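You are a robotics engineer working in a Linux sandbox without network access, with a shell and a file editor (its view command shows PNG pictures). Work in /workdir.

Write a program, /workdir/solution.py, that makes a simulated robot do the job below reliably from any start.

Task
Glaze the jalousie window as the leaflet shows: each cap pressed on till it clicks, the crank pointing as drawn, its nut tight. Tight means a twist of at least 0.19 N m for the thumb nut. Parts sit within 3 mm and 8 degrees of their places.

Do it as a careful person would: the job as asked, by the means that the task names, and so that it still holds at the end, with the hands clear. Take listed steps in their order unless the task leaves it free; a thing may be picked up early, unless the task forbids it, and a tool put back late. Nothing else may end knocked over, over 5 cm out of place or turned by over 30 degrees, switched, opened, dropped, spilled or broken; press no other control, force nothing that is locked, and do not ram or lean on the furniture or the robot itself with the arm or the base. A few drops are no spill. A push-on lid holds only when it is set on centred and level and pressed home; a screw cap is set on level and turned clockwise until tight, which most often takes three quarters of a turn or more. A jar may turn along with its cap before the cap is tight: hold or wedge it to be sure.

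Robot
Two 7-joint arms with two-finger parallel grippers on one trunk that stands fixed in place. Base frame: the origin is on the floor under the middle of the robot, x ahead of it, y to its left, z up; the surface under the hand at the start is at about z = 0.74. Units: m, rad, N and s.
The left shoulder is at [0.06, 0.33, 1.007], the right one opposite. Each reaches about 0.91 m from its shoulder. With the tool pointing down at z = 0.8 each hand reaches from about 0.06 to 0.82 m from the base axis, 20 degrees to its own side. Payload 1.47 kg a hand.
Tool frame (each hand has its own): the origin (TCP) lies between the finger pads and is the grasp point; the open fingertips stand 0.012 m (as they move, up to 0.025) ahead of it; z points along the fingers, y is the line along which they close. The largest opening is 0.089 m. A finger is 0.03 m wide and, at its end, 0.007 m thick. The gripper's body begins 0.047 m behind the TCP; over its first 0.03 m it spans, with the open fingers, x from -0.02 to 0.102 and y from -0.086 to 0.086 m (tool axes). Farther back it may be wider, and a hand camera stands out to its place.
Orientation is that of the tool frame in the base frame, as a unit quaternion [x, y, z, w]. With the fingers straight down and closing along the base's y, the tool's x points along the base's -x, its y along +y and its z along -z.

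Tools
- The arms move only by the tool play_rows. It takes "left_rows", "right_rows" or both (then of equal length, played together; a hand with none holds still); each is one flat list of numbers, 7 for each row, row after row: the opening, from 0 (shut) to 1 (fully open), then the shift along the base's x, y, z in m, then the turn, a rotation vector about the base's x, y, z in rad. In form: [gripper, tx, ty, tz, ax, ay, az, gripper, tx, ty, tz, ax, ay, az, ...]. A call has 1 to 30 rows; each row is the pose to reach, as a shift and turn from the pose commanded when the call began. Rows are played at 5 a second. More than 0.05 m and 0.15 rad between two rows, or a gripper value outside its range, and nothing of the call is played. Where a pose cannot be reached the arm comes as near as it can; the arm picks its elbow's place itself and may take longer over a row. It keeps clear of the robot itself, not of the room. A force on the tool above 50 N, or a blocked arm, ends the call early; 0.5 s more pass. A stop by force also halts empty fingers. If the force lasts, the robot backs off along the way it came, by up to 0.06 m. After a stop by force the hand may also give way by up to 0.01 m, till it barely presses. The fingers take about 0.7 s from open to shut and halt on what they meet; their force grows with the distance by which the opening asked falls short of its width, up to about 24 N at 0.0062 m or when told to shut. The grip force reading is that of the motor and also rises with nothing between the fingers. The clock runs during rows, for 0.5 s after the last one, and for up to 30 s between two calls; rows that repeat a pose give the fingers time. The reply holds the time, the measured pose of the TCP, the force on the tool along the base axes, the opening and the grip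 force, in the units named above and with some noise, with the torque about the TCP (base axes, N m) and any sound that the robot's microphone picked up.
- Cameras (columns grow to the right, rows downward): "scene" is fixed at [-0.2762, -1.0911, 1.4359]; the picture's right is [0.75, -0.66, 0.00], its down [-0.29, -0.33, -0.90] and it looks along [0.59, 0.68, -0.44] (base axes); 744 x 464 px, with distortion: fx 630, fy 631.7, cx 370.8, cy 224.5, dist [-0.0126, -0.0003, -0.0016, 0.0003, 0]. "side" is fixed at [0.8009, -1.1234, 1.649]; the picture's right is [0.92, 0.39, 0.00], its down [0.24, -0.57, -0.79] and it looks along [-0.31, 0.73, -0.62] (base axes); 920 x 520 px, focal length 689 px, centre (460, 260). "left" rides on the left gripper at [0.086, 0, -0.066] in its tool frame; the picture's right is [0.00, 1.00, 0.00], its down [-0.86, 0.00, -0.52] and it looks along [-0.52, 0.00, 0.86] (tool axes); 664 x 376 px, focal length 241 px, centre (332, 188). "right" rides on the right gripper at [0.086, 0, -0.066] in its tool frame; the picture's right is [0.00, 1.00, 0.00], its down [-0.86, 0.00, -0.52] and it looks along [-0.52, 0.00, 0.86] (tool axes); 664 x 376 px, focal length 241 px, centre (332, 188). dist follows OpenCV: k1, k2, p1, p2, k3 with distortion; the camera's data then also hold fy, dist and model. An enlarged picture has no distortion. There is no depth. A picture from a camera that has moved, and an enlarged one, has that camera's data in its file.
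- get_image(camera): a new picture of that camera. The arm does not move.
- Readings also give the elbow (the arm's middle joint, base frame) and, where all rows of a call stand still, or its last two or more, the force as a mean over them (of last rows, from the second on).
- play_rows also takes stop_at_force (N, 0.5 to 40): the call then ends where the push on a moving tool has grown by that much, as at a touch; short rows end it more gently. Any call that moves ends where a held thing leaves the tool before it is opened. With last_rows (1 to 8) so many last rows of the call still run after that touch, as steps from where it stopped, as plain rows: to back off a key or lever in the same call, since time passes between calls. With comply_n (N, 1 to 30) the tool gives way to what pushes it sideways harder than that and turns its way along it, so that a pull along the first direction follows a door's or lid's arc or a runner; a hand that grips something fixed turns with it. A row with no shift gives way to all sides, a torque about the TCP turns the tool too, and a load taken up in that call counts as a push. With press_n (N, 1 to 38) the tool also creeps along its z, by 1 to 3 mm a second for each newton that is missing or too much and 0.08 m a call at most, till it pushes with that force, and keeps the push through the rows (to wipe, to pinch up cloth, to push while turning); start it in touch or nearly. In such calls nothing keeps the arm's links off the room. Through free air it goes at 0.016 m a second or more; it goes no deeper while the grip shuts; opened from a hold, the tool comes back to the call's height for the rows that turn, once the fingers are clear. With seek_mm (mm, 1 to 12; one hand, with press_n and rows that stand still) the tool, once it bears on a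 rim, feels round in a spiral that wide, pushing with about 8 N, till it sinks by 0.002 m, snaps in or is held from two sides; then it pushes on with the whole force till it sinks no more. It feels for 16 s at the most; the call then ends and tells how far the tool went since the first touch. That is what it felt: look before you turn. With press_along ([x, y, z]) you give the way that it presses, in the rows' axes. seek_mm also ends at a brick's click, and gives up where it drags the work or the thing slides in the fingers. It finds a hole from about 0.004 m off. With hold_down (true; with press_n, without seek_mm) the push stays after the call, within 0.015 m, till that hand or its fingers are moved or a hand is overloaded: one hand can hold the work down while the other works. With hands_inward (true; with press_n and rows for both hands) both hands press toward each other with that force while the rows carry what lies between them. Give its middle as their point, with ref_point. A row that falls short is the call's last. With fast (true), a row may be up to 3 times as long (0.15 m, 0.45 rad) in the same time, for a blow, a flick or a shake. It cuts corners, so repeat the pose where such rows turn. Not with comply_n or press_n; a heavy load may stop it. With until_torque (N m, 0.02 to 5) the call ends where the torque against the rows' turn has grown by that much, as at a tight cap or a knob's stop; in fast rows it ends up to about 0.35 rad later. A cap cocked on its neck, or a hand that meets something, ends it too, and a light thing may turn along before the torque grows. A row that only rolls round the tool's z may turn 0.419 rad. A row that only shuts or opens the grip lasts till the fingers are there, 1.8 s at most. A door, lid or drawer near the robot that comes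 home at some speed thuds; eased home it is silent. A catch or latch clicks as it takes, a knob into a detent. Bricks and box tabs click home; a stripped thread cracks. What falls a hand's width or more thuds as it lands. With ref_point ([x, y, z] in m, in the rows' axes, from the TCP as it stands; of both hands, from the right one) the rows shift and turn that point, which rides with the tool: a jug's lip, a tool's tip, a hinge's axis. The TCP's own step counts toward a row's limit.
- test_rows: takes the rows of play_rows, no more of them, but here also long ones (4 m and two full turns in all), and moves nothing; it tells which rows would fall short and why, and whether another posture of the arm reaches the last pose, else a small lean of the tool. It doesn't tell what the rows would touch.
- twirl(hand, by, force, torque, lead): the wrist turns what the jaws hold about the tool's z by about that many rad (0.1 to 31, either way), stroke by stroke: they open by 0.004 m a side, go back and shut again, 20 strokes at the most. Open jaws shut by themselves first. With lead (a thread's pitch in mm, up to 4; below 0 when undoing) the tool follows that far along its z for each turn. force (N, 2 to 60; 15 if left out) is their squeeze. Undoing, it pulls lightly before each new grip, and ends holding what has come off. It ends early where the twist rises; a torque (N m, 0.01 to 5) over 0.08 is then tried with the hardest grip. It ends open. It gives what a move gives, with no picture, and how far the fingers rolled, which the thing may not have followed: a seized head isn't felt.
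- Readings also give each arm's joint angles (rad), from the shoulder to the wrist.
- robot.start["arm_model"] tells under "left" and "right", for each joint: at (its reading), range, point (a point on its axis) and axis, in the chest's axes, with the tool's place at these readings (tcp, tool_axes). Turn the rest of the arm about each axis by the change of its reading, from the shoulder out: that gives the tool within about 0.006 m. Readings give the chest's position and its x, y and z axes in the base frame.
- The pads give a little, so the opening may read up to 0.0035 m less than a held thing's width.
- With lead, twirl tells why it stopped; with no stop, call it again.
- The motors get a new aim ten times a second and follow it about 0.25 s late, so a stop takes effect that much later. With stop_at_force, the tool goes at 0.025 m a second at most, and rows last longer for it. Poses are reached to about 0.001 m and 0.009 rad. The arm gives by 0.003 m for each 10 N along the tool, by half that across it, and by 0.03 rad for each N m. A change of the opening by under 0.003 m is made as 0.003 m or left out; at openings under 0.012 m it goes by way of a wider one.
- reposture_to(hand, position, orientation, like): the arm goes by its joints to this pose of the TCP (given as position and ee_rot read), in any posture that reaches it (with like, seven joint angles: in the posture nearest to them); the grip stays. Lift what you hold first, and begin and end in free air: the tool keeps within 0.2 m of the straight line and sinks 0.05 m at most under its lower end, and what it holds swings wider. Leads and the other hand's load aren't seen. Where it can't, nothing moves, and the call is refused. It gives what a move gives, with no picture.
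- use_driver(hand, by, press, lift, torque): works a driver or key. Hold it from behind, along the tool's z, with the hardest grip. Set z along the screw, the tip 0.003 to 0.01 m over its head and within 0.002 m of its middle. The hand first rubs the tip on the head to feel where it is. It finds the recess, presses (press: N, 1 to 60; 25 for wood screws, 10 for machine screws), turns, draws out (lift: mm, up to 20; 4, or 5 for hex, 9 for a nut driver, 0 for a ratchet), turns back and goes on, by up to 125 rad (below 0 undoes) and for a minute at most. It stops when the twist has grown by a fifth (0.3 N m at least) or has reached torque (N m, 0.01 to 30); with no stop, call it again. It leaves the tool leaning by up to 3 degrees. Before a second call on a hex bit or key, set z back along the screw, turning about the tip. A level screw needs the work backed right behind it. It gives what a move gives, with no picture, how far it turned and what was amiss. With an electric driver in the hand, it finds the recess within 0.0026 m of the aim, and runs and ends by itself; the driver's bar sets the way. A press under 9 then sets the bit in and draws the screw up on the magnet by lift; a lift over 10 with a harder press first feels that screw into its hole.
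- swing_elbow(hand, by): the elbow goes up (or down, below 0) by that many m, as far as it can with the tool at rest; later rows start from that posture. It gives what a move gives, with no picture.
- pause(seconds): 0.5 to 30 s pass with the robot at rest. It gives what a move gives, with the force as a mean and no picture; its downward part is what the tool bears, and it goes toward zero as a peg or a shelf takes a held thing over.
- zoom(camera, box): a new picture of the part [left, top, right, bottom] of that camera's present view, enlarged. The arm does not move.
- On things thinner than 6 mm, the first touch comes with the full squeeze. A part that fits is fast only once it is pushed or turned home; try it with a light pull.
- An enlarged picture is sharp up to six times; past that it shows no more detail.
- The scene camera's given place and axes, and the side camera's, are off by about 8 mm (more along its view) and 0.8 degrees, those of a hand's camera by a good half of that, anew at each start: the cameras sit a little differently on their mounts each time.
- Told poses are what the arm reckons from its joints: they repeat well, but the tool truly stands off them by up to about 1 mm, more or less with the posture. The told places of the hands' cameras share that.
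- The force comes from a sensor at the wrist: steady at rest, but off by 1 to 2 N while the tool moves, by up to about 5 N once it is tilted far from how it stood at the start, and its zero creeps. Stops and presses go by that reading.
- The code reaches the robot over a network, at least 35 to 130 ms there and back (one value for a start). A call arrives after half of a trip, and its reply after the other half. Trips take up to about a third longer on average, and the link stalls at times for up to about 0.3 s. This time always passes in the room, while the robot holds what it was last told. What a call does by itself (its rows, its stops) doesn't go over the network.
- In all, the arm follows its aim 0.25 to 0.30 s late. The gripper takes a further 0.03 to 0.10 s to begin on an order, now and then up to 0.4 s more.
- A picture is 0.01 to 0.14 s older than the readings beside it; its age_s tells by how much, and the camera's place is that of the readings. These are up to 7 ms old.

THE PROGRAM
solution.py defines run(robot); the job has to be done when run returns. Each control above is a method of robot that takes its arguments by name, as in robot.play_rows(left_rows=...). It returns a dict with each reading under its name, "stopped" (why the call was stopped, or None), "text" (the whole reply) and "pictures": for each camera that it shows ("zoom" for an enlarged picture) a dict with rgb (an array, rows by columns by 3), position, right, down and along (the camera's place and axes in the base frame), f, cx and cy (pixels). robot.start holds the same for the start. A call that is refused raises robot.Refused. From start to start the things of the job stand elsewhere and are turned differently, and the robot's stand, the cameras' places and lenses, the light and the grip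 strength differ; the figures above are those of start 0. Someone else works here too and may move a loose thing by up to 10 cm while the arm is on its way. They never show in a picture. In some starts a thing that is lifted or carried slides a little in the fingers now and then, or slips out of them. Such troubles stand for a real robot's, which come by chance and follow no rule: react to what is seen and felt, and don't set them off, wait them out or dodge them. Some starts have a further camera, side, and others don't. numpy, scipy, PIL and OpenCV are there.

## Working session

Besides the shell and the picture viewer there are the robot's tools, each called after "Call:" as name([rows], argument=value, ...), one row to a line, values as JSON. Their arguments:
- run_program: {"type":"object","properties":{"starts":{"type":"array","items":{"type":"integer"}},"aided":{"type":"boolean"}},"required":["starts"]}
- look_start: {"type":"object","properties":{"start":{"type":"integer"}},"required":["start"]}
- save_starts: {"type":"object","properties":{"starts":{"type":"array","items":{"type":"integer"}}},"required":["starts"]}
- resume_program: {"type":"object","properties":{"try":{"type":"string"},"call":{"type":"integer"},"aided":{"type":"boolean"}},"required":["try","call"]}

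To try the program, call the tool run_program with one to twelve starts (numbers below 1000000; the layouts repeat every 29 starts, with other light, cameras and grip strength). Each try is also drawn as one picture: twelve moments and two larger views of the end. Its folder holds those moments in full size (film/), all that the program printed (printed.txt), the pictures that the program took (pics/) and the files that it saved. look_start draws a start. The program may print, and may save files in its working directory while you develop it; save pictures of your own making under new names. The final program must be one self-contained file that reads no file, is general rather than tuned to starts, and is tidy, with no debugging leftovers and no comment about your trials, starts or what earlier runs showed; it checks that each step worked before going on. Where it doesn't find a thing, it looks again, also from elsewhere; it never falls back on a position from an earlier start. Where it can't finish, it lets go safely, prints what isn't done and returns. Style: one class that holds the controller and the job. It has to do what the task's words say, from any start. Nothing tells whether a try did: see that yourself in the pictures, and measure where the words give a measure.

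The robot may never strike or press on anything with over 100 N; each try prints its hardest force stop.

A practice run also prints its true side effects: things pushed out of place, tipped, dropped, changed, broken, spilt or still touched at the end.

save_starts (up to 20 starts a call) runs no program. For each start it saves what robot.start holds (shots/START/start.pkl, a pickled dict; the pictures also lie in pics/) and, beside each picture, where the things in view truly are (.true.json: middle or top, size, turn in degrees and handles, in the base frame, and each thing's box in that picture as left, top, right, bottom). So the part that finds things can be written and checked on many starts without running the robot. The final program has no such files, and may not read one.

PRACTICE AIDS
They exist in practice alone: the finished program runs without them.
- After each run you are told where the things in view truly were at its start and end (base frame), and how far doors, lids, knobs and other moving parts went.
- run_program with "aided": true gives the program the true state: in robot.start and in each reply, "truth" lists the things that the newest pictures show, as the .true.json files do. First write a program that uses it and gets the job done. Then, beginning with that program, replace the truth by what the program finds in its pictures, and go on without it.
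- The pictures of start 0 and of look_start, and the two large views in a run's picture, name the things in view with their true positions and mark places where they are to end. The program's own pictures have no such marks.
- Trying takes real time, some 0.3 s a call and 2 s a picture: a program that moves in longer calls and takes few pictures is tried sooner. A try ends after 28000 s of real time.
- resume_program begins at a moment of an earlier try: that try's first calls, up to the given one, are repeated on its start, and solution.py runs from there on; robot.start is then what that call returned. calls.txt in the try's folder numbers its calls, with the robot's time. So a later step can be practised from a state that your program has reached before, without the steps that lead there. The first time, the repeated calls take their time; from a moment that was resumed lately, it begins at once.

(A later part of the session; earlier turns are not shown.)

```bash
cd /workdir; ls; wc -l src/*.py hooks.py e*.py; cat mk.sh lg; cat src/a_geom.py src/b_parts.py
```

```text
K.pkl
dev.py
dim.pkl
e1.py
e2.py
e3.py
fing.pkl
fitdim.py
fitfing.py
fitparts.py
hooks.py
k.pkl
lg
lib0.py
log.txt
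mk.sh
mont.py
old
pics
runs
shots
solution.py
src
start0
t1.py
t2.py
t3.py
t4.py
t5.py
tri.py
truth.py
v
vis0.py
  151 src/a_geom.py
  141 src/b_parts.py
  149 src/c_fit.py
  157 src/d_find.py
   79 src/d_plan.py
  256 src/e_ctrl.py
  269 src/f_job.py
   57 hooks.py
   24 e1.py
    8 e2.py
   29 e3.py
 1320 total
#!/bin/bash
cd /workdir; cat src/[a-f]_*.py hooks.py $1 > solution.py; python3 -c "exec(open('/workdir/solution.py').read())" && wc -l solution.py
#!/bin/bash
# last log, shortened
d=${1:-$(ls -d /workdir/runs/* | tail -1)}; [ -d "$d" ] || d=$(ls -d /workdir/runs/$1* | tail -1)
sed -e 's/stopped in row \([0-9]*\) ([a-z]* hand): the force on the tool changed by as much as was asked.*got/row \1 force/' -e "s/'stop_at_force'/f/" -e 's/play_rows //' -e 's/  */ /g' -e 's/\[ /[/g' $d/log.txt | cut -c1-${W:-200}
"""Glazes a jalousie window: slats, clip caps, crank and thumb nut, in the leaflet's order.

Everything is found by fitting solid models of the parts to the edges in the hand cameras' pictures.
The window frame also serves as the target on which both cameras are calibrated.
"""
from functools import lru_cache, partial
from itertools import product
from types import SimpleNamespace as Record

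import cv2
import numpy as np
from scipy.spatial.transform import Rotation

DEG = np.pi / 180
UP = np.array([0.0, 0.0, 1.0])


# ---------------------------------------------------------------- poses (4 x 4 matrices)

def turn(x=0.0, y=0.0, z=0.0):
    return cv2.Rodrigues(np.array([x, y, z], float))[0]


def pose(position=(0, 0, 0), axes=np.eye(3)):
    result = np.eye(4)
    result[:3, :3], result[:3, 3] = axes, position
    return result


def shift(x=0.0, y=0.0, z=0.0):
    return pose((x, y, z))


def flat(x, y, z, yaw):
    return pose((x, y, z), turn(z=yaw))


def twist(six):
    return pose(six[:3], turn(*six[3:]))


def inverse(frame):
    return pose(-frame[:3, :3].T @ frame[:3, 3], frame[:3, :3].T)


def apply(frame, points):
    return np.asarray(points) @ frame[:3, :3].T + frame[:3, 3]


def yaw_of(frame):
    return np.arctan2(frame[1, 0], frame[0, 0])


def lean_of(frame):
    return np.arccos(min(1.0, abs(frame[2, 2])))


def wrap(angle, period=2 * np.pi):
    return (angle + period / 2) % period - period / 2


def unit(vectors):
    return vectors / np.maximum(np.linalg.norm(vectors, axis=-1, keepdims=True), 1e-12)


def rotation_between(start, goal):
    return Rotation.from_matrix(goal[:3, :3] @ start[:3, :3].T).as_rotvec()


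def distance(one, other):
    return np.linalg.norm(one[:3, 3] - other[:3, 3])


def raised(frame, by):
    return shift(z=by) @ frame


# ---------------------------------------------------------------- solid models

def loft(bottom, top):
    """The convex solid between two rings of corners."""
    bottom, top = np.array(bottom, float), np.array(top, float)
    middle = np.vstack([bottom, top]).mean(0)
    normals = np.vstack([np.cross(np.roll(bottom, -1, 0) - bottom, top - bottom),
                         np.cross(bottom[1] - bottom[0], bottom[2] - bottom[1]),
                         np.cross(top[1] - top[0], top[2] - top[1])])
    anchors = np.vstack([bottom, bottom[0], top[0]])
    normals = unit(normals) * np.sign(((anchors - middle) * normals).sum(1))[:, None]
    return Record(bottom=bottom, top=top, normals=normals, offsets=(normals * anchors).sum(1))


def rectangle(xs, ys, z):
    return [(xs[0], ys[0], z), (xs[1], ys[0], z), (xs[1], ys[1], z), (xs[0], ys[1], z)]


def circle(x, y, z, radius, corners=16, phase=0.0):
    angles = phase + 2 * np.pi * np.arange(corners) / corners
    return np.c_[x + radius * np.cos(angles), y + radius * np.sin(angles), np.full(corners, z)]


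def block(xs, ys, zs):
    return loft(rectangle(xs, ys, zs[0]), rectangle(xs, ys, zs[1]))


def rod(x, y, zs, radius, corners=16, phase=0.0):
    return loft(circle(x, y, zs[0], radius, corners, phase), circle(x, y, zs[1], radius, corners, phase))


def moved(frame, solids):
    return [loft(apply(frame, s.bottom), apply(frame, s.top)) for s in solids]


def depth_outside(solid, points):
    """How far each point lies outside the solid's faces (below zero inside it)."""
    return (points @ solid.normals.T - solid.offsets).max(-1)


def model(solids, spacing, lines=(), most=24):
    """Samples along the edges of solids, and along further lines (ring, normal) drawn on them."""
    edges = []
    for index, s in enumerate(solids):
        n = len(s.bottom)
        for i in range(n):
            j = (i + 1) % n
            edges += [(s.bottom[i], s.bottom[j], s.normals[i], s.normals[n], index),
                      (s.top[i], s.top[j], s.normals[i], s.normals[n + 1], index),
                      (s.bottom[j], s.top[j], s.normals[i], s.normals[j], index)]
    for ring, normal in lines:
        edges += [(a, b, normal, normal, -1) for a, b in zip(ring, np.roll(ring, -1, 0))]
    rows = []
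    for a, b, left, right, index in edges:
        length = np.linalg.norm(b - a)
        count = min(most, int(length / spacing + 0.7))
        rows += [[*(a + (b - a) * (k + 0.5) / count), *(b - a) / length, *left, *right, index] for k in range(count)]
    rows = np.array(rows)
    for index, s in enumerate(solids):
        rows = rows[(depth_outside(s, rows[:, :3]) > 1e-4) | np.isin(rows[:, 12], (index, -1))]
    left, right = rows[:, 6:9], rows[:, 9:12]
    return Record(solids=solids, points=rows[:, :3], tangents=rows[:, 3:6], left=left, right=right,
                  crease=((left * right).sum(1) < 0.6) | (rows[:, 12] < 0))


def blocked(points, eye, solids):
    """Which of the points have a solid between them and the eye."""
    hit = np.zeros(len(points), bool)
    for s in solids:
        at_point = points @ s.normals.T - s.offsets + 1.5e-4
        rate = s.normals @ eye - s.offsets + 1.5e-4 - at_point
        crossing = -at_point / np.where(abs(rate) < 1e-12, 1e-12, rate)
        hit |= np.where(rate < 0, crossing, 0).max(1, initial=0) < np.where(rate >= 0, crossing, 1).min(1, initial=1)
    return hit


# ---------------------------------------------------------------- the hand

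FINGERS_DOWN = np.diag([-1.0, 1.0, -1.0])
CAMERA_MOUNT = pose((0.0864, 0.0, -0.0662), Rotation.from_matrix(
    [[0, -0.8562, -0.5167], [1, 0, 0], [0, -0.5167, 0.8562]]).as_matrix())
CAMERA_SLANT = 31.1 * DEG
WIDEST = 0.0889
SIDE = {"left": 1, "right": -1}
OTHER = {"left": "right", "right": "left"}
ARM_STRETCH = 0.640


def tip_of(opening):
    """How far the fingertips stand ahead of the TCP."""
    return 0.0115 + np.sqrt(0.055 ** 2 - (opening / 2 - 0.009) ** 2) - 0.042


def finger_solids(opening, grow=0.0):
    """Boxes round the fingers and their links, in the tool frame."""
    tip, face, solids = tip_of(opening), opening / 2, []
    for s in (-1, 1):
        for half, inner, outer, back, front in ((0.016, 0.0, 0.007, 0.041, 0.0), (0.008, 0.007, 0.014, 0.041, 0.009),
                                                (0.018, 0.003, 0.019, 0.054, 0.038)):
            solids.append(block((-half - grow, half + grow), (s * (face + inner - grow), s * (face + outer + grow)),
                                (tip - back - grow, tip - front + grow)))
        solids.append(loft(rectangle((-0.018 - grow, 0.018 + grow), (s * 0.012, s * 0.06), -0.076),
                           rectangle((-0.018 - grow, 0.018 + grow), (s * (face + 0.003 - grow), s * (face + 0.02 + grow)),
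                                     tip - 0.046)))
        solids.append(loft(rectangle((-0.009 - grow, 0.009 + grow), (s * (face + 0.005), s * (face + 0.036 + grow)), tip - 0.062),
                           rectangle((-0.009 - grow, 0.009 + grow), (s * (face + 0.005), s * (face + 0.017 + grow)), tip - 0.038)))
    return solids


HAND_BODY = [block((-0.02, 0.02), (-0.05, 0.05), (-0.077, -0.047)), block((-0.038, 0.038), (-0.054, 0.054), (-0.15, -0.077)),
             block((-0.048, 0.048), (-0.048, 0.048), (-0.29, -0.15)), block((0.068, 0.102), (-0.02, 0.02), (-0.09, -0.047)),
             block((0.038, 0.1), (-0.012, 0.012), (-0.15, -0.08))]


def finger_model(opening):
    """The pads, plates and ribs of both fingers, on which the camera's mount is calibrated."""
    tip, solids = tip_of(opening), []
    for s, (half, back, front, radius, inner, outer) in product((-1, 1), (
            (0.0147, 0.0387, 0.0008, 0.0029, 0.00014, 0.00205), (0.01616, 0.03976, 0.0002, 0.003, 0.00205, 0.00704),
            (0.00803, 0.05, 0.0073, 0.0072, 0.00704, 0.01406))):
        corners = rectangle((radius - half, half - radius), (tip - back + radius, tip - front - radius), 0)
        ring = np.vstack([circle(x, z, 0, radius, 8, np.pi + k * np.pi / 2)[:3] for k, (x, z, _) in enumerate(corners)])
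        solids.append(loft(*[ring[:, (0, 2, 1)] + (0, s * (opening / 2 + y), 0) for y in (inner, outer)]))
    return model(solids, 0.0015)


def link_solids(opening):
    """What hides the fingers' roots from the camera."""
    tip, wide = tip_of(opening), (-0.0185, 0.0185)
    return [block((-0.03, 0.03), (-0.1, 0.1), (-0.1, tip - 0.05)),
            *(loft(rectangle(wide, (s * 0.012, s * 0.028), -0.076),
                   rectangle(wide, (s * (opening / 2 + 0.003), s * (opening / 2 + 0.019)), tip - 0.048)) for s in (-1, 1))]


def upright(heading, pitch=0.0):
    """Tool axes with the camera's side toward heading and the fingers pitched toward that side."""
    return turn(z=heading - np.pi) @ turn(y=pitch) @ FINGERS_DOWN


def lean_and_spin(axes):
    """Splits tool axes into a lean from the vertical (rotation vector) and a spin about the vertical."""
    swing = np.cross(-UP, axes[:, 2])
    lean = unit(swing) * np.arctan2(np.linalg.norm(swing), -axes[2, 2])
    return lean, yaw_of(turn(*-lean) @ axes @ FINGERS_DOWN)


# ---------------------------------------------------------------- the parts

TABLE, TRAVEL_HEIGHT = 0.74, 0.185
WANTED = {"cap": 8, "crank": 1, "nut": 1}
FRAME_HALF = (0.132, 0.220)
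SLOTS = 0.1653 - 0.0891 * np.arange(4)
CLIP_X, CLIP_TOP = 0.106, 0.1216
SPINDLE = np.array([-0.1051, -0.1801])
COLLAR_TOP, SPINDLE_TOP = 0.0551, 0.0808


def clip_solids(side, y):
    """One U channel with its chamfered mouth."""
    lip, back, walls = CLIP_TOP - 0.004, (side * 0.111, side * 0.1141), (side * 0.098, side * 0.111)
    across = (y - 0.0065, y + 0.0065)
    solids = [block(back, across, (0.006, lip)),
              loft(rectangle(back, across, lip), rectangle((side * 0.1126, side * 0.1138), across, CLIP_TOP))]
    for s in (-1, 1):
        wall, rim = (y + s * 0.0035, y + s * 0.0065), (y + s * 0.005, y + s * 0.0063)
        solids += [block(walls, wall, (0.006, lip)), loft(rectangle(walls, wall, lip), rectangle(walls, rim, CLIP_TOP))]
    return solids


def bar_solids():
    solids = [block((-0.116, 0.116), (-0.220, -0.2003), (0, 0.0443)), block((-0.116, 0.116), (0.2055, 0.220), (0, 0.0443))]
    for s in (-1, 1):
        solids += [block((s * 0.116, s * 0.132), (-0.220, 0.220), (0, 0.0443)),
                   block((s * 0.1138, s * 0.1166), (-0.167, 0.180), (0.049, 0.058))]
    return solids


def spindle_solids():
    x, y = SPINDLE
    return [rod(x, y, (0.048, COLLAR_TOP), 0.012, 24), rod(x, y, (COLLAR_TOP, 0.063), 0.0052, 6),
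            rod(x, y, (0.063, SPINDLE_TOP - 0.0015), 0.003),
            loft(circle(x, y, SPINDLE_TOP - 0.0015, 0.003), circle(x, y, SPINDLE_TOP, 0.002))]


def crank_model():
    arm = np.vstack([circle(0, 0, 0, 0.012, 24, 86 * DEG)[:13], circle(0.062, 0, 0, 0.008, 16, -86 * DEG)[:9]])
    knob = [rod(0.062, 0, (0.012, 0.0178), 0.0055), rod(0.062, 0, (0.018, 0.0325), 0.0074)]
    return model([loft(arm, arm + 0.012 * UP), *knob], 0.0018, [(circle(0, 0, 0.012, 0.0056, 6, np.pi / 6), UP)])


FRAME = model(bar_solids() + spindle_solids() + [s for side in (-1, 1) for y in SLOTS for s in clip_solids(side, y)],
              0.008, most=40)
FRAME_BULK = [*bar_solids(), *spindle_solids()[:3],
              block(SPINDLE[0] + np.array([-0.017, 0.017]), SPINDLE[1] + np.array([-0.017, 0.017]), (0, 0.048)),
              *(block((s * 0.098, s * 0.1141), (y - 0.0065, y + 0.0065), (0, CLIP_TOP)) for s in (-1, 1) for y in SLOTS),
              *(block((s * 0.132, s * 0.153), (y - 0.013, y + 0.013), (0, 0.006)) for s in (-1, 1) for y in (-0.087, 0.14))]
LEAFLET = [block((0.01 * k, 0.195), (-0.225, 0.225), (0, 0.019 * (k + 1))) for k in range(14)]
HOLDER = block((-0.095, 0.095), (-0.085, 0.085), (0, 0.04))
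HOLDER_SLOTS = np.array([-0.06, -0.02, 0.02, 0.06])
SLAT_REST, SLAT_HEIGHT = 0.008, 0.1

# Each part has its origin in the middle of its underside (the crank's under its hole) and x along its length.
SHAPES = {"slat": model([block((-0.11, 0.11), (-0.003, 0.003), (0, SLAT_HEIGHT))], 0.001, most=30),
          "cap": model([loft(rectangle((-0.0115, 0.0115), (-0.01, 0.01), 0),
                             rectangle((-0.0111, 0.0111), (-0.00965, 0.00965), 0.0168))], 0.0015),
          "crank": crank_model(),
          "nut": model([rod(0, 0, (0.005, 0.0132), 0.0124, 24)], 0.0018, [(circle(0, 0, 0.0138, 0.0034, 12), UP)])}
CLIPS = {side: model(clip_solids(side, 0), 0.001, most=16) for side in (-1, 1)}
STEM = model(spindle_solids(), 0.001)

# The leaflet: the slats' colours from the left, the far caps before the near ones, and where the crank points.
SLAT_COLOURS = ("green", "green", "frosted", "frosted")
CAP_SIDES = (1, -1)
CRANK_YAW = -30 * DEG
SLAT_SEAT, CAP_SEAT = 0.014, 0.108
```

```bash
cd /workdir; cat src/c_fit.py src/d_find.py
```

```text
# ---------------------------------------------------------------- pictures and edge fits

def make_view(picture, mount_error, opening=None):
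    """A picture with its camera; mount_error is the calibrated correction of the camera's place."""
    told = pose(picture["position"],
                Rotation.from_matrix(np.c_[picture["right"], picture["down"], picture["along"]]).as_matrix())
    rgb = np.asarray(picture["rgb"])
    tool = told @ inverse(CAMERA_MOUNT)
    return Record(rgb=rgb, smooth=cv2.GaussianBlur(np.sqrt(255.0 * rgb.astype(np.float32)), (0, 0), 0.8),
                  told=told, camera=told @ twist(mount_error), tool=tool, f=picture["f"],
                  centre=np.array([picture["cx"], picture["cy"]]) - 0.5, opening=opening,
                  screens=[] if opening is None else moved(tool, finger_solids(opening, 0.003)))


def project(view, points, camera=None):
    local = apply(inverse(view.camera if camera is None else camera), points)
    return local[..., :2] / np.maximum(local[..., 2:], 1e-3) * view.f + view.centre


def on_level(view, pixels, z):
    """Where the rays through these pixels meet the level z."""
    slopes = (np.asarray(pixels, float) - view.centre) / view.f
    rays = np.concatenate([slopes, np.ones_like(slopes[..., :1])], -1) @ view.camera[:3, :3].T
    return view.camera[:3, 3] + rays * (z - view.camera[2, 3]) / np.minimum(rays[..., 2:], -1e-3)


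def in_picture(view, pixels, margin=4):
    return ((pixels > margin) & (pixels < np.array(view.rgb.shape[1::-1]) - 1 - margin)).all(-1)


def visible(view, shape, place, screens=()):
    """The indices of the edge samples that show in the picture."""
    eye = apply(inverse(place), view.camera[:3, 3])
    sight = unit(eye - shape.points)
    left, right = (sight * shape.left).sum(1), (sight * shape.right).sum(1)
    seen = (left * right < 0) | (shape.crease & (np.minimum(left, right) > 0))
    index = np.flatnonzero(seen & in_picture(view, project(view, apply(place, shape.points))))
    index = index[~blocked(shape.points[index], eye, shape.solids)]
    return index[~blocked(apply(place, shape.points[index]), view.camera[:3, 3], [*view.screens, *screens])]


def edge_probe(view, shape, place, reach, screens=()):
    """Scans across each visible edge, reach metres to both sides, and keeps the contrast along the scan."""
    index = visible(view, shape, place, screens)
    if len(index) < 3:
        return None
    points = apply(place, shape.points[index])
    pixels = project(view, points)
    along = unit(project(view, points + 1e-4 * shape.tangents[index] @ place[:3, :3].T) - pixels)
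    across = np.c_[-along[:, 1], along[:, 0]]
    scale = view.f / apply(inverse(view.camera), points)[:, 2]
    half = int(2 * np.clip(reach * np.median(scale), 2.5, 60)) + 2
    steps = np.arange(-half, half + 1) / 2
    colours = 0
    for side in (-2, -1, 0, 1, 2):
        at = (pixels[:, None] + across[:, None] * steps[:, None] + side * along[:, None]).astype(np.float32)
        colours = colours + cv2.remap(view.smooth, at[..., 0], at[..., 1], cv2.INTER_LINEAR,
                                      borderMode=cv2.BORDER_REPLICATE) / 5
    contrast = np.linalg.norm(colours[:, 2:] - colours[:, :-2], axis=2)
    before, here, after = contrast[:, :-2], contrast[:, 1:-1], contrast[:, 2:]
    floor = max(1.5, 2.5 * np.percentile(contrast, 25))
    strength = np.where((here >= before) & (here > after), np.clip(here - floor, 0, None), 0)
    offsets = steps[2:-2] + 0.25 * np.clip((after - before) / np.maximum(2 * here - before - after, 1e-6), -1, 1)
    best = np.argsort(-strength, axis=1)[:, :6]
    strength = np.take_along_axis(strength, best, 1)
    return Record(view=view, index=index, points=shape.points[index], pixels=pixels, across=across, scale=scale,
                  offsets=np.take_along_axis(offsets, best, 1), strength=strength / (strength + 4))


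def edge_shift(probe, place, camera=None):
    """How many pixels each sample lies across its edge from where it was probed."""
    return ((project(probe.view, apply(place, probe.points), camera) - probe.pixels) * probe.across).sum(1)


def solve(shifts_at, probes, values, sigmas, reach, tries=None):
    """Robust Gauss-Newton fit of values, which sigmas tie to zero, to the probed edges; starts at the best of tries."""
    offsets, strength, scale = (np.concatenate([getattr(p, name) for p in probes]) for name in ("offsets", "strength", "scale"))
    values, sigmas = np.array(values, float), np.maximum(sigmas, 1e-6)
    base = np.concatenate(shifts_at(values))
    slopes = np.array([np.concatenate(shifts_at(values + 1e-5 * e)) - base for e in np.eye(len(values))]).T / 1e-5

    def match(step, tolerance):
        spread = np.maximum(tolerance * scale, 0.6)
        miss = (base + slopes @ step)[:, None] - offsets
        merit = strength / (1 + (miss / spread[:, None]) ** 2) ** 2
        return miss[np.arange(len(miss)), merit.argmax(1)], spread, merit.max(1)

    step = np.zeros(len(values))
    if tries is not None:
        reach /= 2
        step = max(tries, key=lambda t: match(t, reach / 3)[2].sum())
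    for tolerance in np.repeat([reach / 3, reach / 5], 4):
        miss, spread, merit = match(step, tolerance)
        weight = 0.2 * merit / spread ** 2
        normal = slopes.T @ (slopes * weight[:, None]) + np.diag(sigmas ** -2)
        step = step - np.linalg.solve(normal, slopes.T @ (weight * miss) + (values + step) / sigmas ** 2)
    return values + step, merit.mean()


def grid(sigmas, count):
    """Tries that span the given ranges in count steps each."""
    return np.array(list(product(*[np.linspace(-s, s, count) if s else [0.0] for s in sigmas])))


def fit(views, shape, place, sigmas, reaches, screens=(), tries=None, pivot=None):
    """Shifts and turns place about pivot till the shape's edges lie on those in the pictures.

    Returns the place, its merit (0 to 1) and the number of edge samples in sight.
    """
    pivot = place if pivot is None else pivot
    rest, values = inverse(pivot) @ place, np.zeros(6)
    for reach in reaches:
        probes = [p for p in (edge_probe(v, shape, pivot @ twist(values) @ rest, reach, screens) for v in views) if p]
        if not probes:
            return Record(place=place, merit=0.0, seen=0)
        values, merit = solve(lambda x: [edge_shift(p, pivot @ twist(x) @ rest) for p in probes],
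                              probes, values, sigmas, reach, tries)
        tries = None
    return Record(place=pivot @ twist(values) @ rest, merit=merit, seen=sum(len(p.points) for p in probes))


def calibrate(finger_views, frame_views=(), frame=np.eye(4), mount_error=None):
    """The error of a camera's mount and the frame's place, from pictures of its own fingers and of the frame."""
    views, values = [*finger_views, *frame_views], np.zeros(12 + 6 * len(frame_views))
    sigmas = [0.005, 0.005, 0.008, 0.01, 0.01, 0.01, 0.005, 0.005, 0.002, 0, 0, 0.02,
              *[0.0005, 0.0005, 0.0005, 0.001, 0.001, 0.001] * len(frame_views)]
    reaches, tries = (0.008, 0.003, 0.002, 0.001), grid([0.007, 0.007, 0.016] + [0] * 9, 13)
    if mount_error is not None:
        values[:6], reaches, tries = mount_error, (0.003, 0.002, 0.0012, 0.001), None

    def arranged(x):
        """For each picture, the place of what it shows and that of the camera."""
        return ([(v.tool, v.told @ twist(x[:6])) for v in finger_views]
                + [(frame @ twist(x[6:12]), v.told @ twist(x[:6]) @ twist(slack))
                   for v, slack in zip(frame_views, x[12:].reshape(-1, 6))])

    for view in finger_views:
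        view.screens = moved(view.tool, link_solids(view.opening))
    shapes = [(finger_model(v.opening), 1) for v in finger_views] + [(FRAME, 2.5)] * len(frame_views)
    for reach in reaches:
        probes = []
        for view, (shape, factor), (place, view.camera) in zip(views, shapes, arranged(values)):
            probes.append(edge_probe(view, shape, place, factor * reach))
        values, merit = solve(lambda x: [edge_shift(p, *a) for p, a in zip(probes, arranged(x)) if p],
                              [p for p in probes if p], values, sigmas, reach, tries)
        tries = None
    return Record(mount_error=values[:6], frame=frame @ twist(values[6:12]), merit=merit)


# ---------------------------------------------------------------- finding things

CELL = 0.002
CHART = np.mgrid[0.1:1.15:CELL, -0.9:0.9:CELL].transpose(1, 2, 0)


def chart(view, image, z):
    """The image as seen from straight above, for things at the level z; zero outside the picture."""
    pixels = project(view, np.dstack([CHART, np.full(CHART.shape[:2], z)])).astype(np.float32)
    return cv2.remap(image.astype(np.float32), pixels[..., 0], pixels[..., 1], cv2.INTER_LINEAR)


def outline(view, solids, grow=0):
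    """The pixels that the solids cover."""
    mask = np.zeros(view.rgb.shape[:2], np.uint8)
    for s in solids:
        corners = np.clip(project(view, np.vstack([s.bottom, s.top])), -2e4, 2e4)
        cv2.fillConvexPoly(mask, cv2.convexHull(np.round(corners).astype(np.int32)), 1)
    return cv2.dilate(mask, np.ones((2 * grow + 1, 2 * grow + 1), np.uint8)) > 0


def greyness(view):
    """0 on the table, in light or shade, and 1 on grey, black and white things."""
    blue = cv2.GaussianBlur(np.log((view.rgb[..., 2] + 3.0) / (view.rgb[..., 0] + 3.0)), (0, 0), 0.7)
    bare = (blue < -0.5) & (view.rgb[..., 0] > 90)
    table = np.median(blue[bare]) if bare.any() else -1.0
    return np.clip((1 - blue / table - 0.15) / 0.4, 0, 1)


def contrast_template(inside, around):
    return inside / inside.sum() - around / around.sum()


def search(plan, template, radius, yaws, z, allowed=True):
    """The flat pose and the score of the template's best match on a chart."""
    x, y = np.mgrid[-int(radius / CELL):int(radius / CELL) + 1, -int(radius / CELL):int(radius / CELL) + 1] * CELL
    best = Record(merit=-np.inf)
    for yaw in yaws:
        kernel = template(x * np.cos(yaw) + y * np.sin(yaw), y * np.cos(yaw) - x * np.sin(yaw))
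        scores = cv2.filter2D(plan, -1, kernel.astype(np.float32), borderType=cv2.BORDER_CONSTANT) * allowed
        if scores.max() > best.merit:
            best = Record(place=flat(*CHART[np.unravel_index(scores.argmax(), scores.shape)], z, yaw), merit=scores.max())
    return best


def zone(origin, xs, ys):
    """The chart's cells within these ranges of origin's axes."""
    x, y = ((CHART - origin[:2, 3]) @ origin[:2, :2]).transpose(2, 0, 1)
    return (x > xs[0]) & (x < xs[1]) & (y > ys[0]) & (y < ys[1])


def find_frame(views, table):
    """The frame's place, roughly: a grey ring on the table."""
    def ring(x, y):
        off = np.maximum(abs(x) - 0.124, abs(y) - 0.211)
        return contrast_template(abs(off) < 0.008, abs(abs(off) - 0.022) < 0.008)

    plan = sum(chart(v, greyness(v) * (v.rgb.max(2) > 50), table + 0.0443) for v in views) / len(views)
    return search(plan, ring, 0.3, np.arange(-20, 21, 2) * DEG, table)


def find_leaflet(view, frame):
    """The middle of the leaflet's foot: the near edge of a white board behind the frame."""
    def foot(x, y):
        board = (x > 0) & (x < 0.016)
        return (contrast_template(board & (abs(y) < 0.21), (x < 0) & (x > -0.016) & (abs(y) < 0.21))
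                + contrast_template(board & (abs(abs(y) - 0.19) < 0.02), board & (abs(abs(y) - 0.23) < 0.02))) / 2

    white = greyness(view) * (view.rgb.max(2) > 90) * ~outline(view, moved(frame, FRAME_BULK), 2)
    return search(chart(view, white, frame[2, 3]), foot, 0.26, yaw_of(frame) + np.arange(-20, 21, 1.5) * DEG, frame[2, 3],
                  zone(frame, (0.15, 0.45), (-0.25, 0.25)))


def find_holder(view, frame, offsets):
    """The holder's place, from the slats that stand at these offsets in it."""
    def tops(x, y):
        off = np.min([abs(y - offset) for offset in offsets], 0)
        edges = (off < 0.0045) & (abs(x) < 0.11)
        return contrast_template(edges, (abs(x) < 0.14) & (off < 0.012) & ~edges)

    bulk = moved(frame, FRAME_BULK)
    slope = np.linalg.norm(np.concatenate([cv2.Sobel(view.smooth, -1, *axis) for axis in ((1, 0), (0, 1))], 2), axis=2) / 8
    slope = slope / (slope + 8) * ~outline(view, [*bulk, *view.screens], 2)
    rough = search(chart(view, slope, frame[2, 3] + SLAT_REST + SLAT_HEIGHT), tops, 0.17, np.arange(-70, 70, 2.5) * DEG,
                   frame[2, 3], zone(frame, (-0.2, 0.3), (0.2, 0.65))).place
    row = model([s for y in offsets for s in moved(shift(0, y, SLAT_REST), SHAPES["slat"].solids)], 0.0015, most=20)
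    return max((fit([view], row, rough @ shift(x, y), [0.01, 0.005, 0.0005, 0, 0, 0.03], (0.008, 0.004, 0.002),
                    [*bulk, *moved(rough @ shift(x, y), [HOLDER])], grid([0.006, 0.004, 0, 0, 0, 0.025], 5))
                for x, y in product((-0.012, 0, 0.012), (-0.04, 0, 0.04))), key=lambda f: f.merit)


def slat_colour(view, place):
    """Green or frosted, by the slat's top face."""
    pixels = project(view, apply(place, [(x, 0, SLAT_HEIGHT) for x in np.linspace(-0.09, 0.09, 19)]))
    u, v = np.round(pixels[in_picture(view, pixels)]).astype(int).T
    red, green, _ = np.median(view.rgb[v, u], 0)
    return "green" if green > 1.1 * red else "frosted"


def table_top(view, table):
    """The chart's cells that lie on the table as far as this picture shows it."""
    bare = chart(view, (greyness(view) == 0) & (view.rgb[..., 0] > 110), table) > 0.5
    count, labels, stats, _ = cv2.connectedComponentsWithStats(cv2.erode(bare.astype(np.uint8), np.ones((9, 9))))
    top = np.zeros(bare.shape, np.uint8)
    wide = np.isin(labels, 1 + np.flatnonzero(stats[1:, cv2.CC_STAT_AREA] > 2500))
    if wide.any():
        cv2.fillConvexPoly(top, cv2.convexHull(cv2.findNonZero(wide.astype(np.uint8))), 1)
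    return top > 0


def spot_parts(view, table, hidden):
    """Rough places of small parts on the table, outside the hidden pixels: a list of (kind, places to try)."""
    def disc(plan, radius):
        n = int(radius / CELL)
        kernel = (np.hypot(*np.mgrid[-n:n + 1, -n:n + 1]) <= radius / CELL).astype(np.float32)
        return cv2.filter2D(plan, -1, kernel / kernel.sum())

    clear = chart(view, ~hidden, table + 0.013) * table_top(view, table)
    grey = chart(view, greyness(view), table + 0.013) * clear
    light = chart(view, np.log(view.rgb[..., 0] + 10.0), table + 0.013)
    spots = []
    count, labels = cv2.connectedComponents((disc(grey, 0.0045) > 0.6).astype(np.uint8))
    for label in range(1, count):
        cells = CHART[labels == label]
        middle = cells.mean(0)
        axis = np.linalg.eigh((cells - middle).T @ (cells - middle))[1][:, 1]
        if 0.05 < np.ptp(cells @ axis) < 0.14:
            spots.append(("crank", [flat(*middle + way * (((cells - middle) @ way).min() + 0.011), table,
                                         np.arctan2(way[1], way[0])) for way in (axis, -axis)]))
    ring = (abs(np.hypot(*np.mgrid[-4:5, -4:5]) - 3.6) < 0.6).astype(np.uint8)
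    holes = (cv2.erode(light, ring) - disc(light, 0.002)) * (disc(clear, 0.005) > 0.95) * (disc(grey, 0.012) < 0.3)
    for kind, scores, least, most in (("nut", holes, 0.15, 2), ("cap", disc(grey, 0.0125), 0.45, 14)):
        for _ in range(most):
            cell = np.unravel_index(scores.argmax(), scores.shape)
            if scores[cell] < least:
                break
            spots.append((kind, [flat(*CHART[cell], table, k * 30 * DEG) for k in range(6 if kind == "cap" else 1)]))
            scores = scores * (np.linalg.norm(CHART - CHART[cell], axis=2) > 0.02)
    return spots


def fit_lying(view, kind, place, screens, reach=0.008):
    """Fits a part that lies on the table, from a rough place."""
    spin = {"cap": 0.3, "crank": 0.15, "nut": 0.0}[kind]
    return fit([view], SHAPES[kind], place, [0.01, 0.01, 0.0004, 0, 0, spin], (reach, 0.003, 0.002, 0.0012), screens,
               grid([0.8 * reach, 0.8 * reach, 0, 0, 0, 0.6 * spin], 7))


def is_part(view, kind, found, screens):
    """Whether a fit is good, mostly in sight, and has the part's colour."""
    pixels = outline(view, moved(found.place, SHAPES[kind].solids)) & ~outline(view, [*screens, *view.screens])
    if found.seen < 0.6 * len(visible(Record(**{**vars(view), "screens": []}), SHAPES[kind], found.place)) or not pixels.any():
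        return False
    found.grey = greyness(view)[pixels].mean()
    return found.merit > 0.27 and (found.grey < 0.2 if kind == "nut" else found.grey > 0.3)
```

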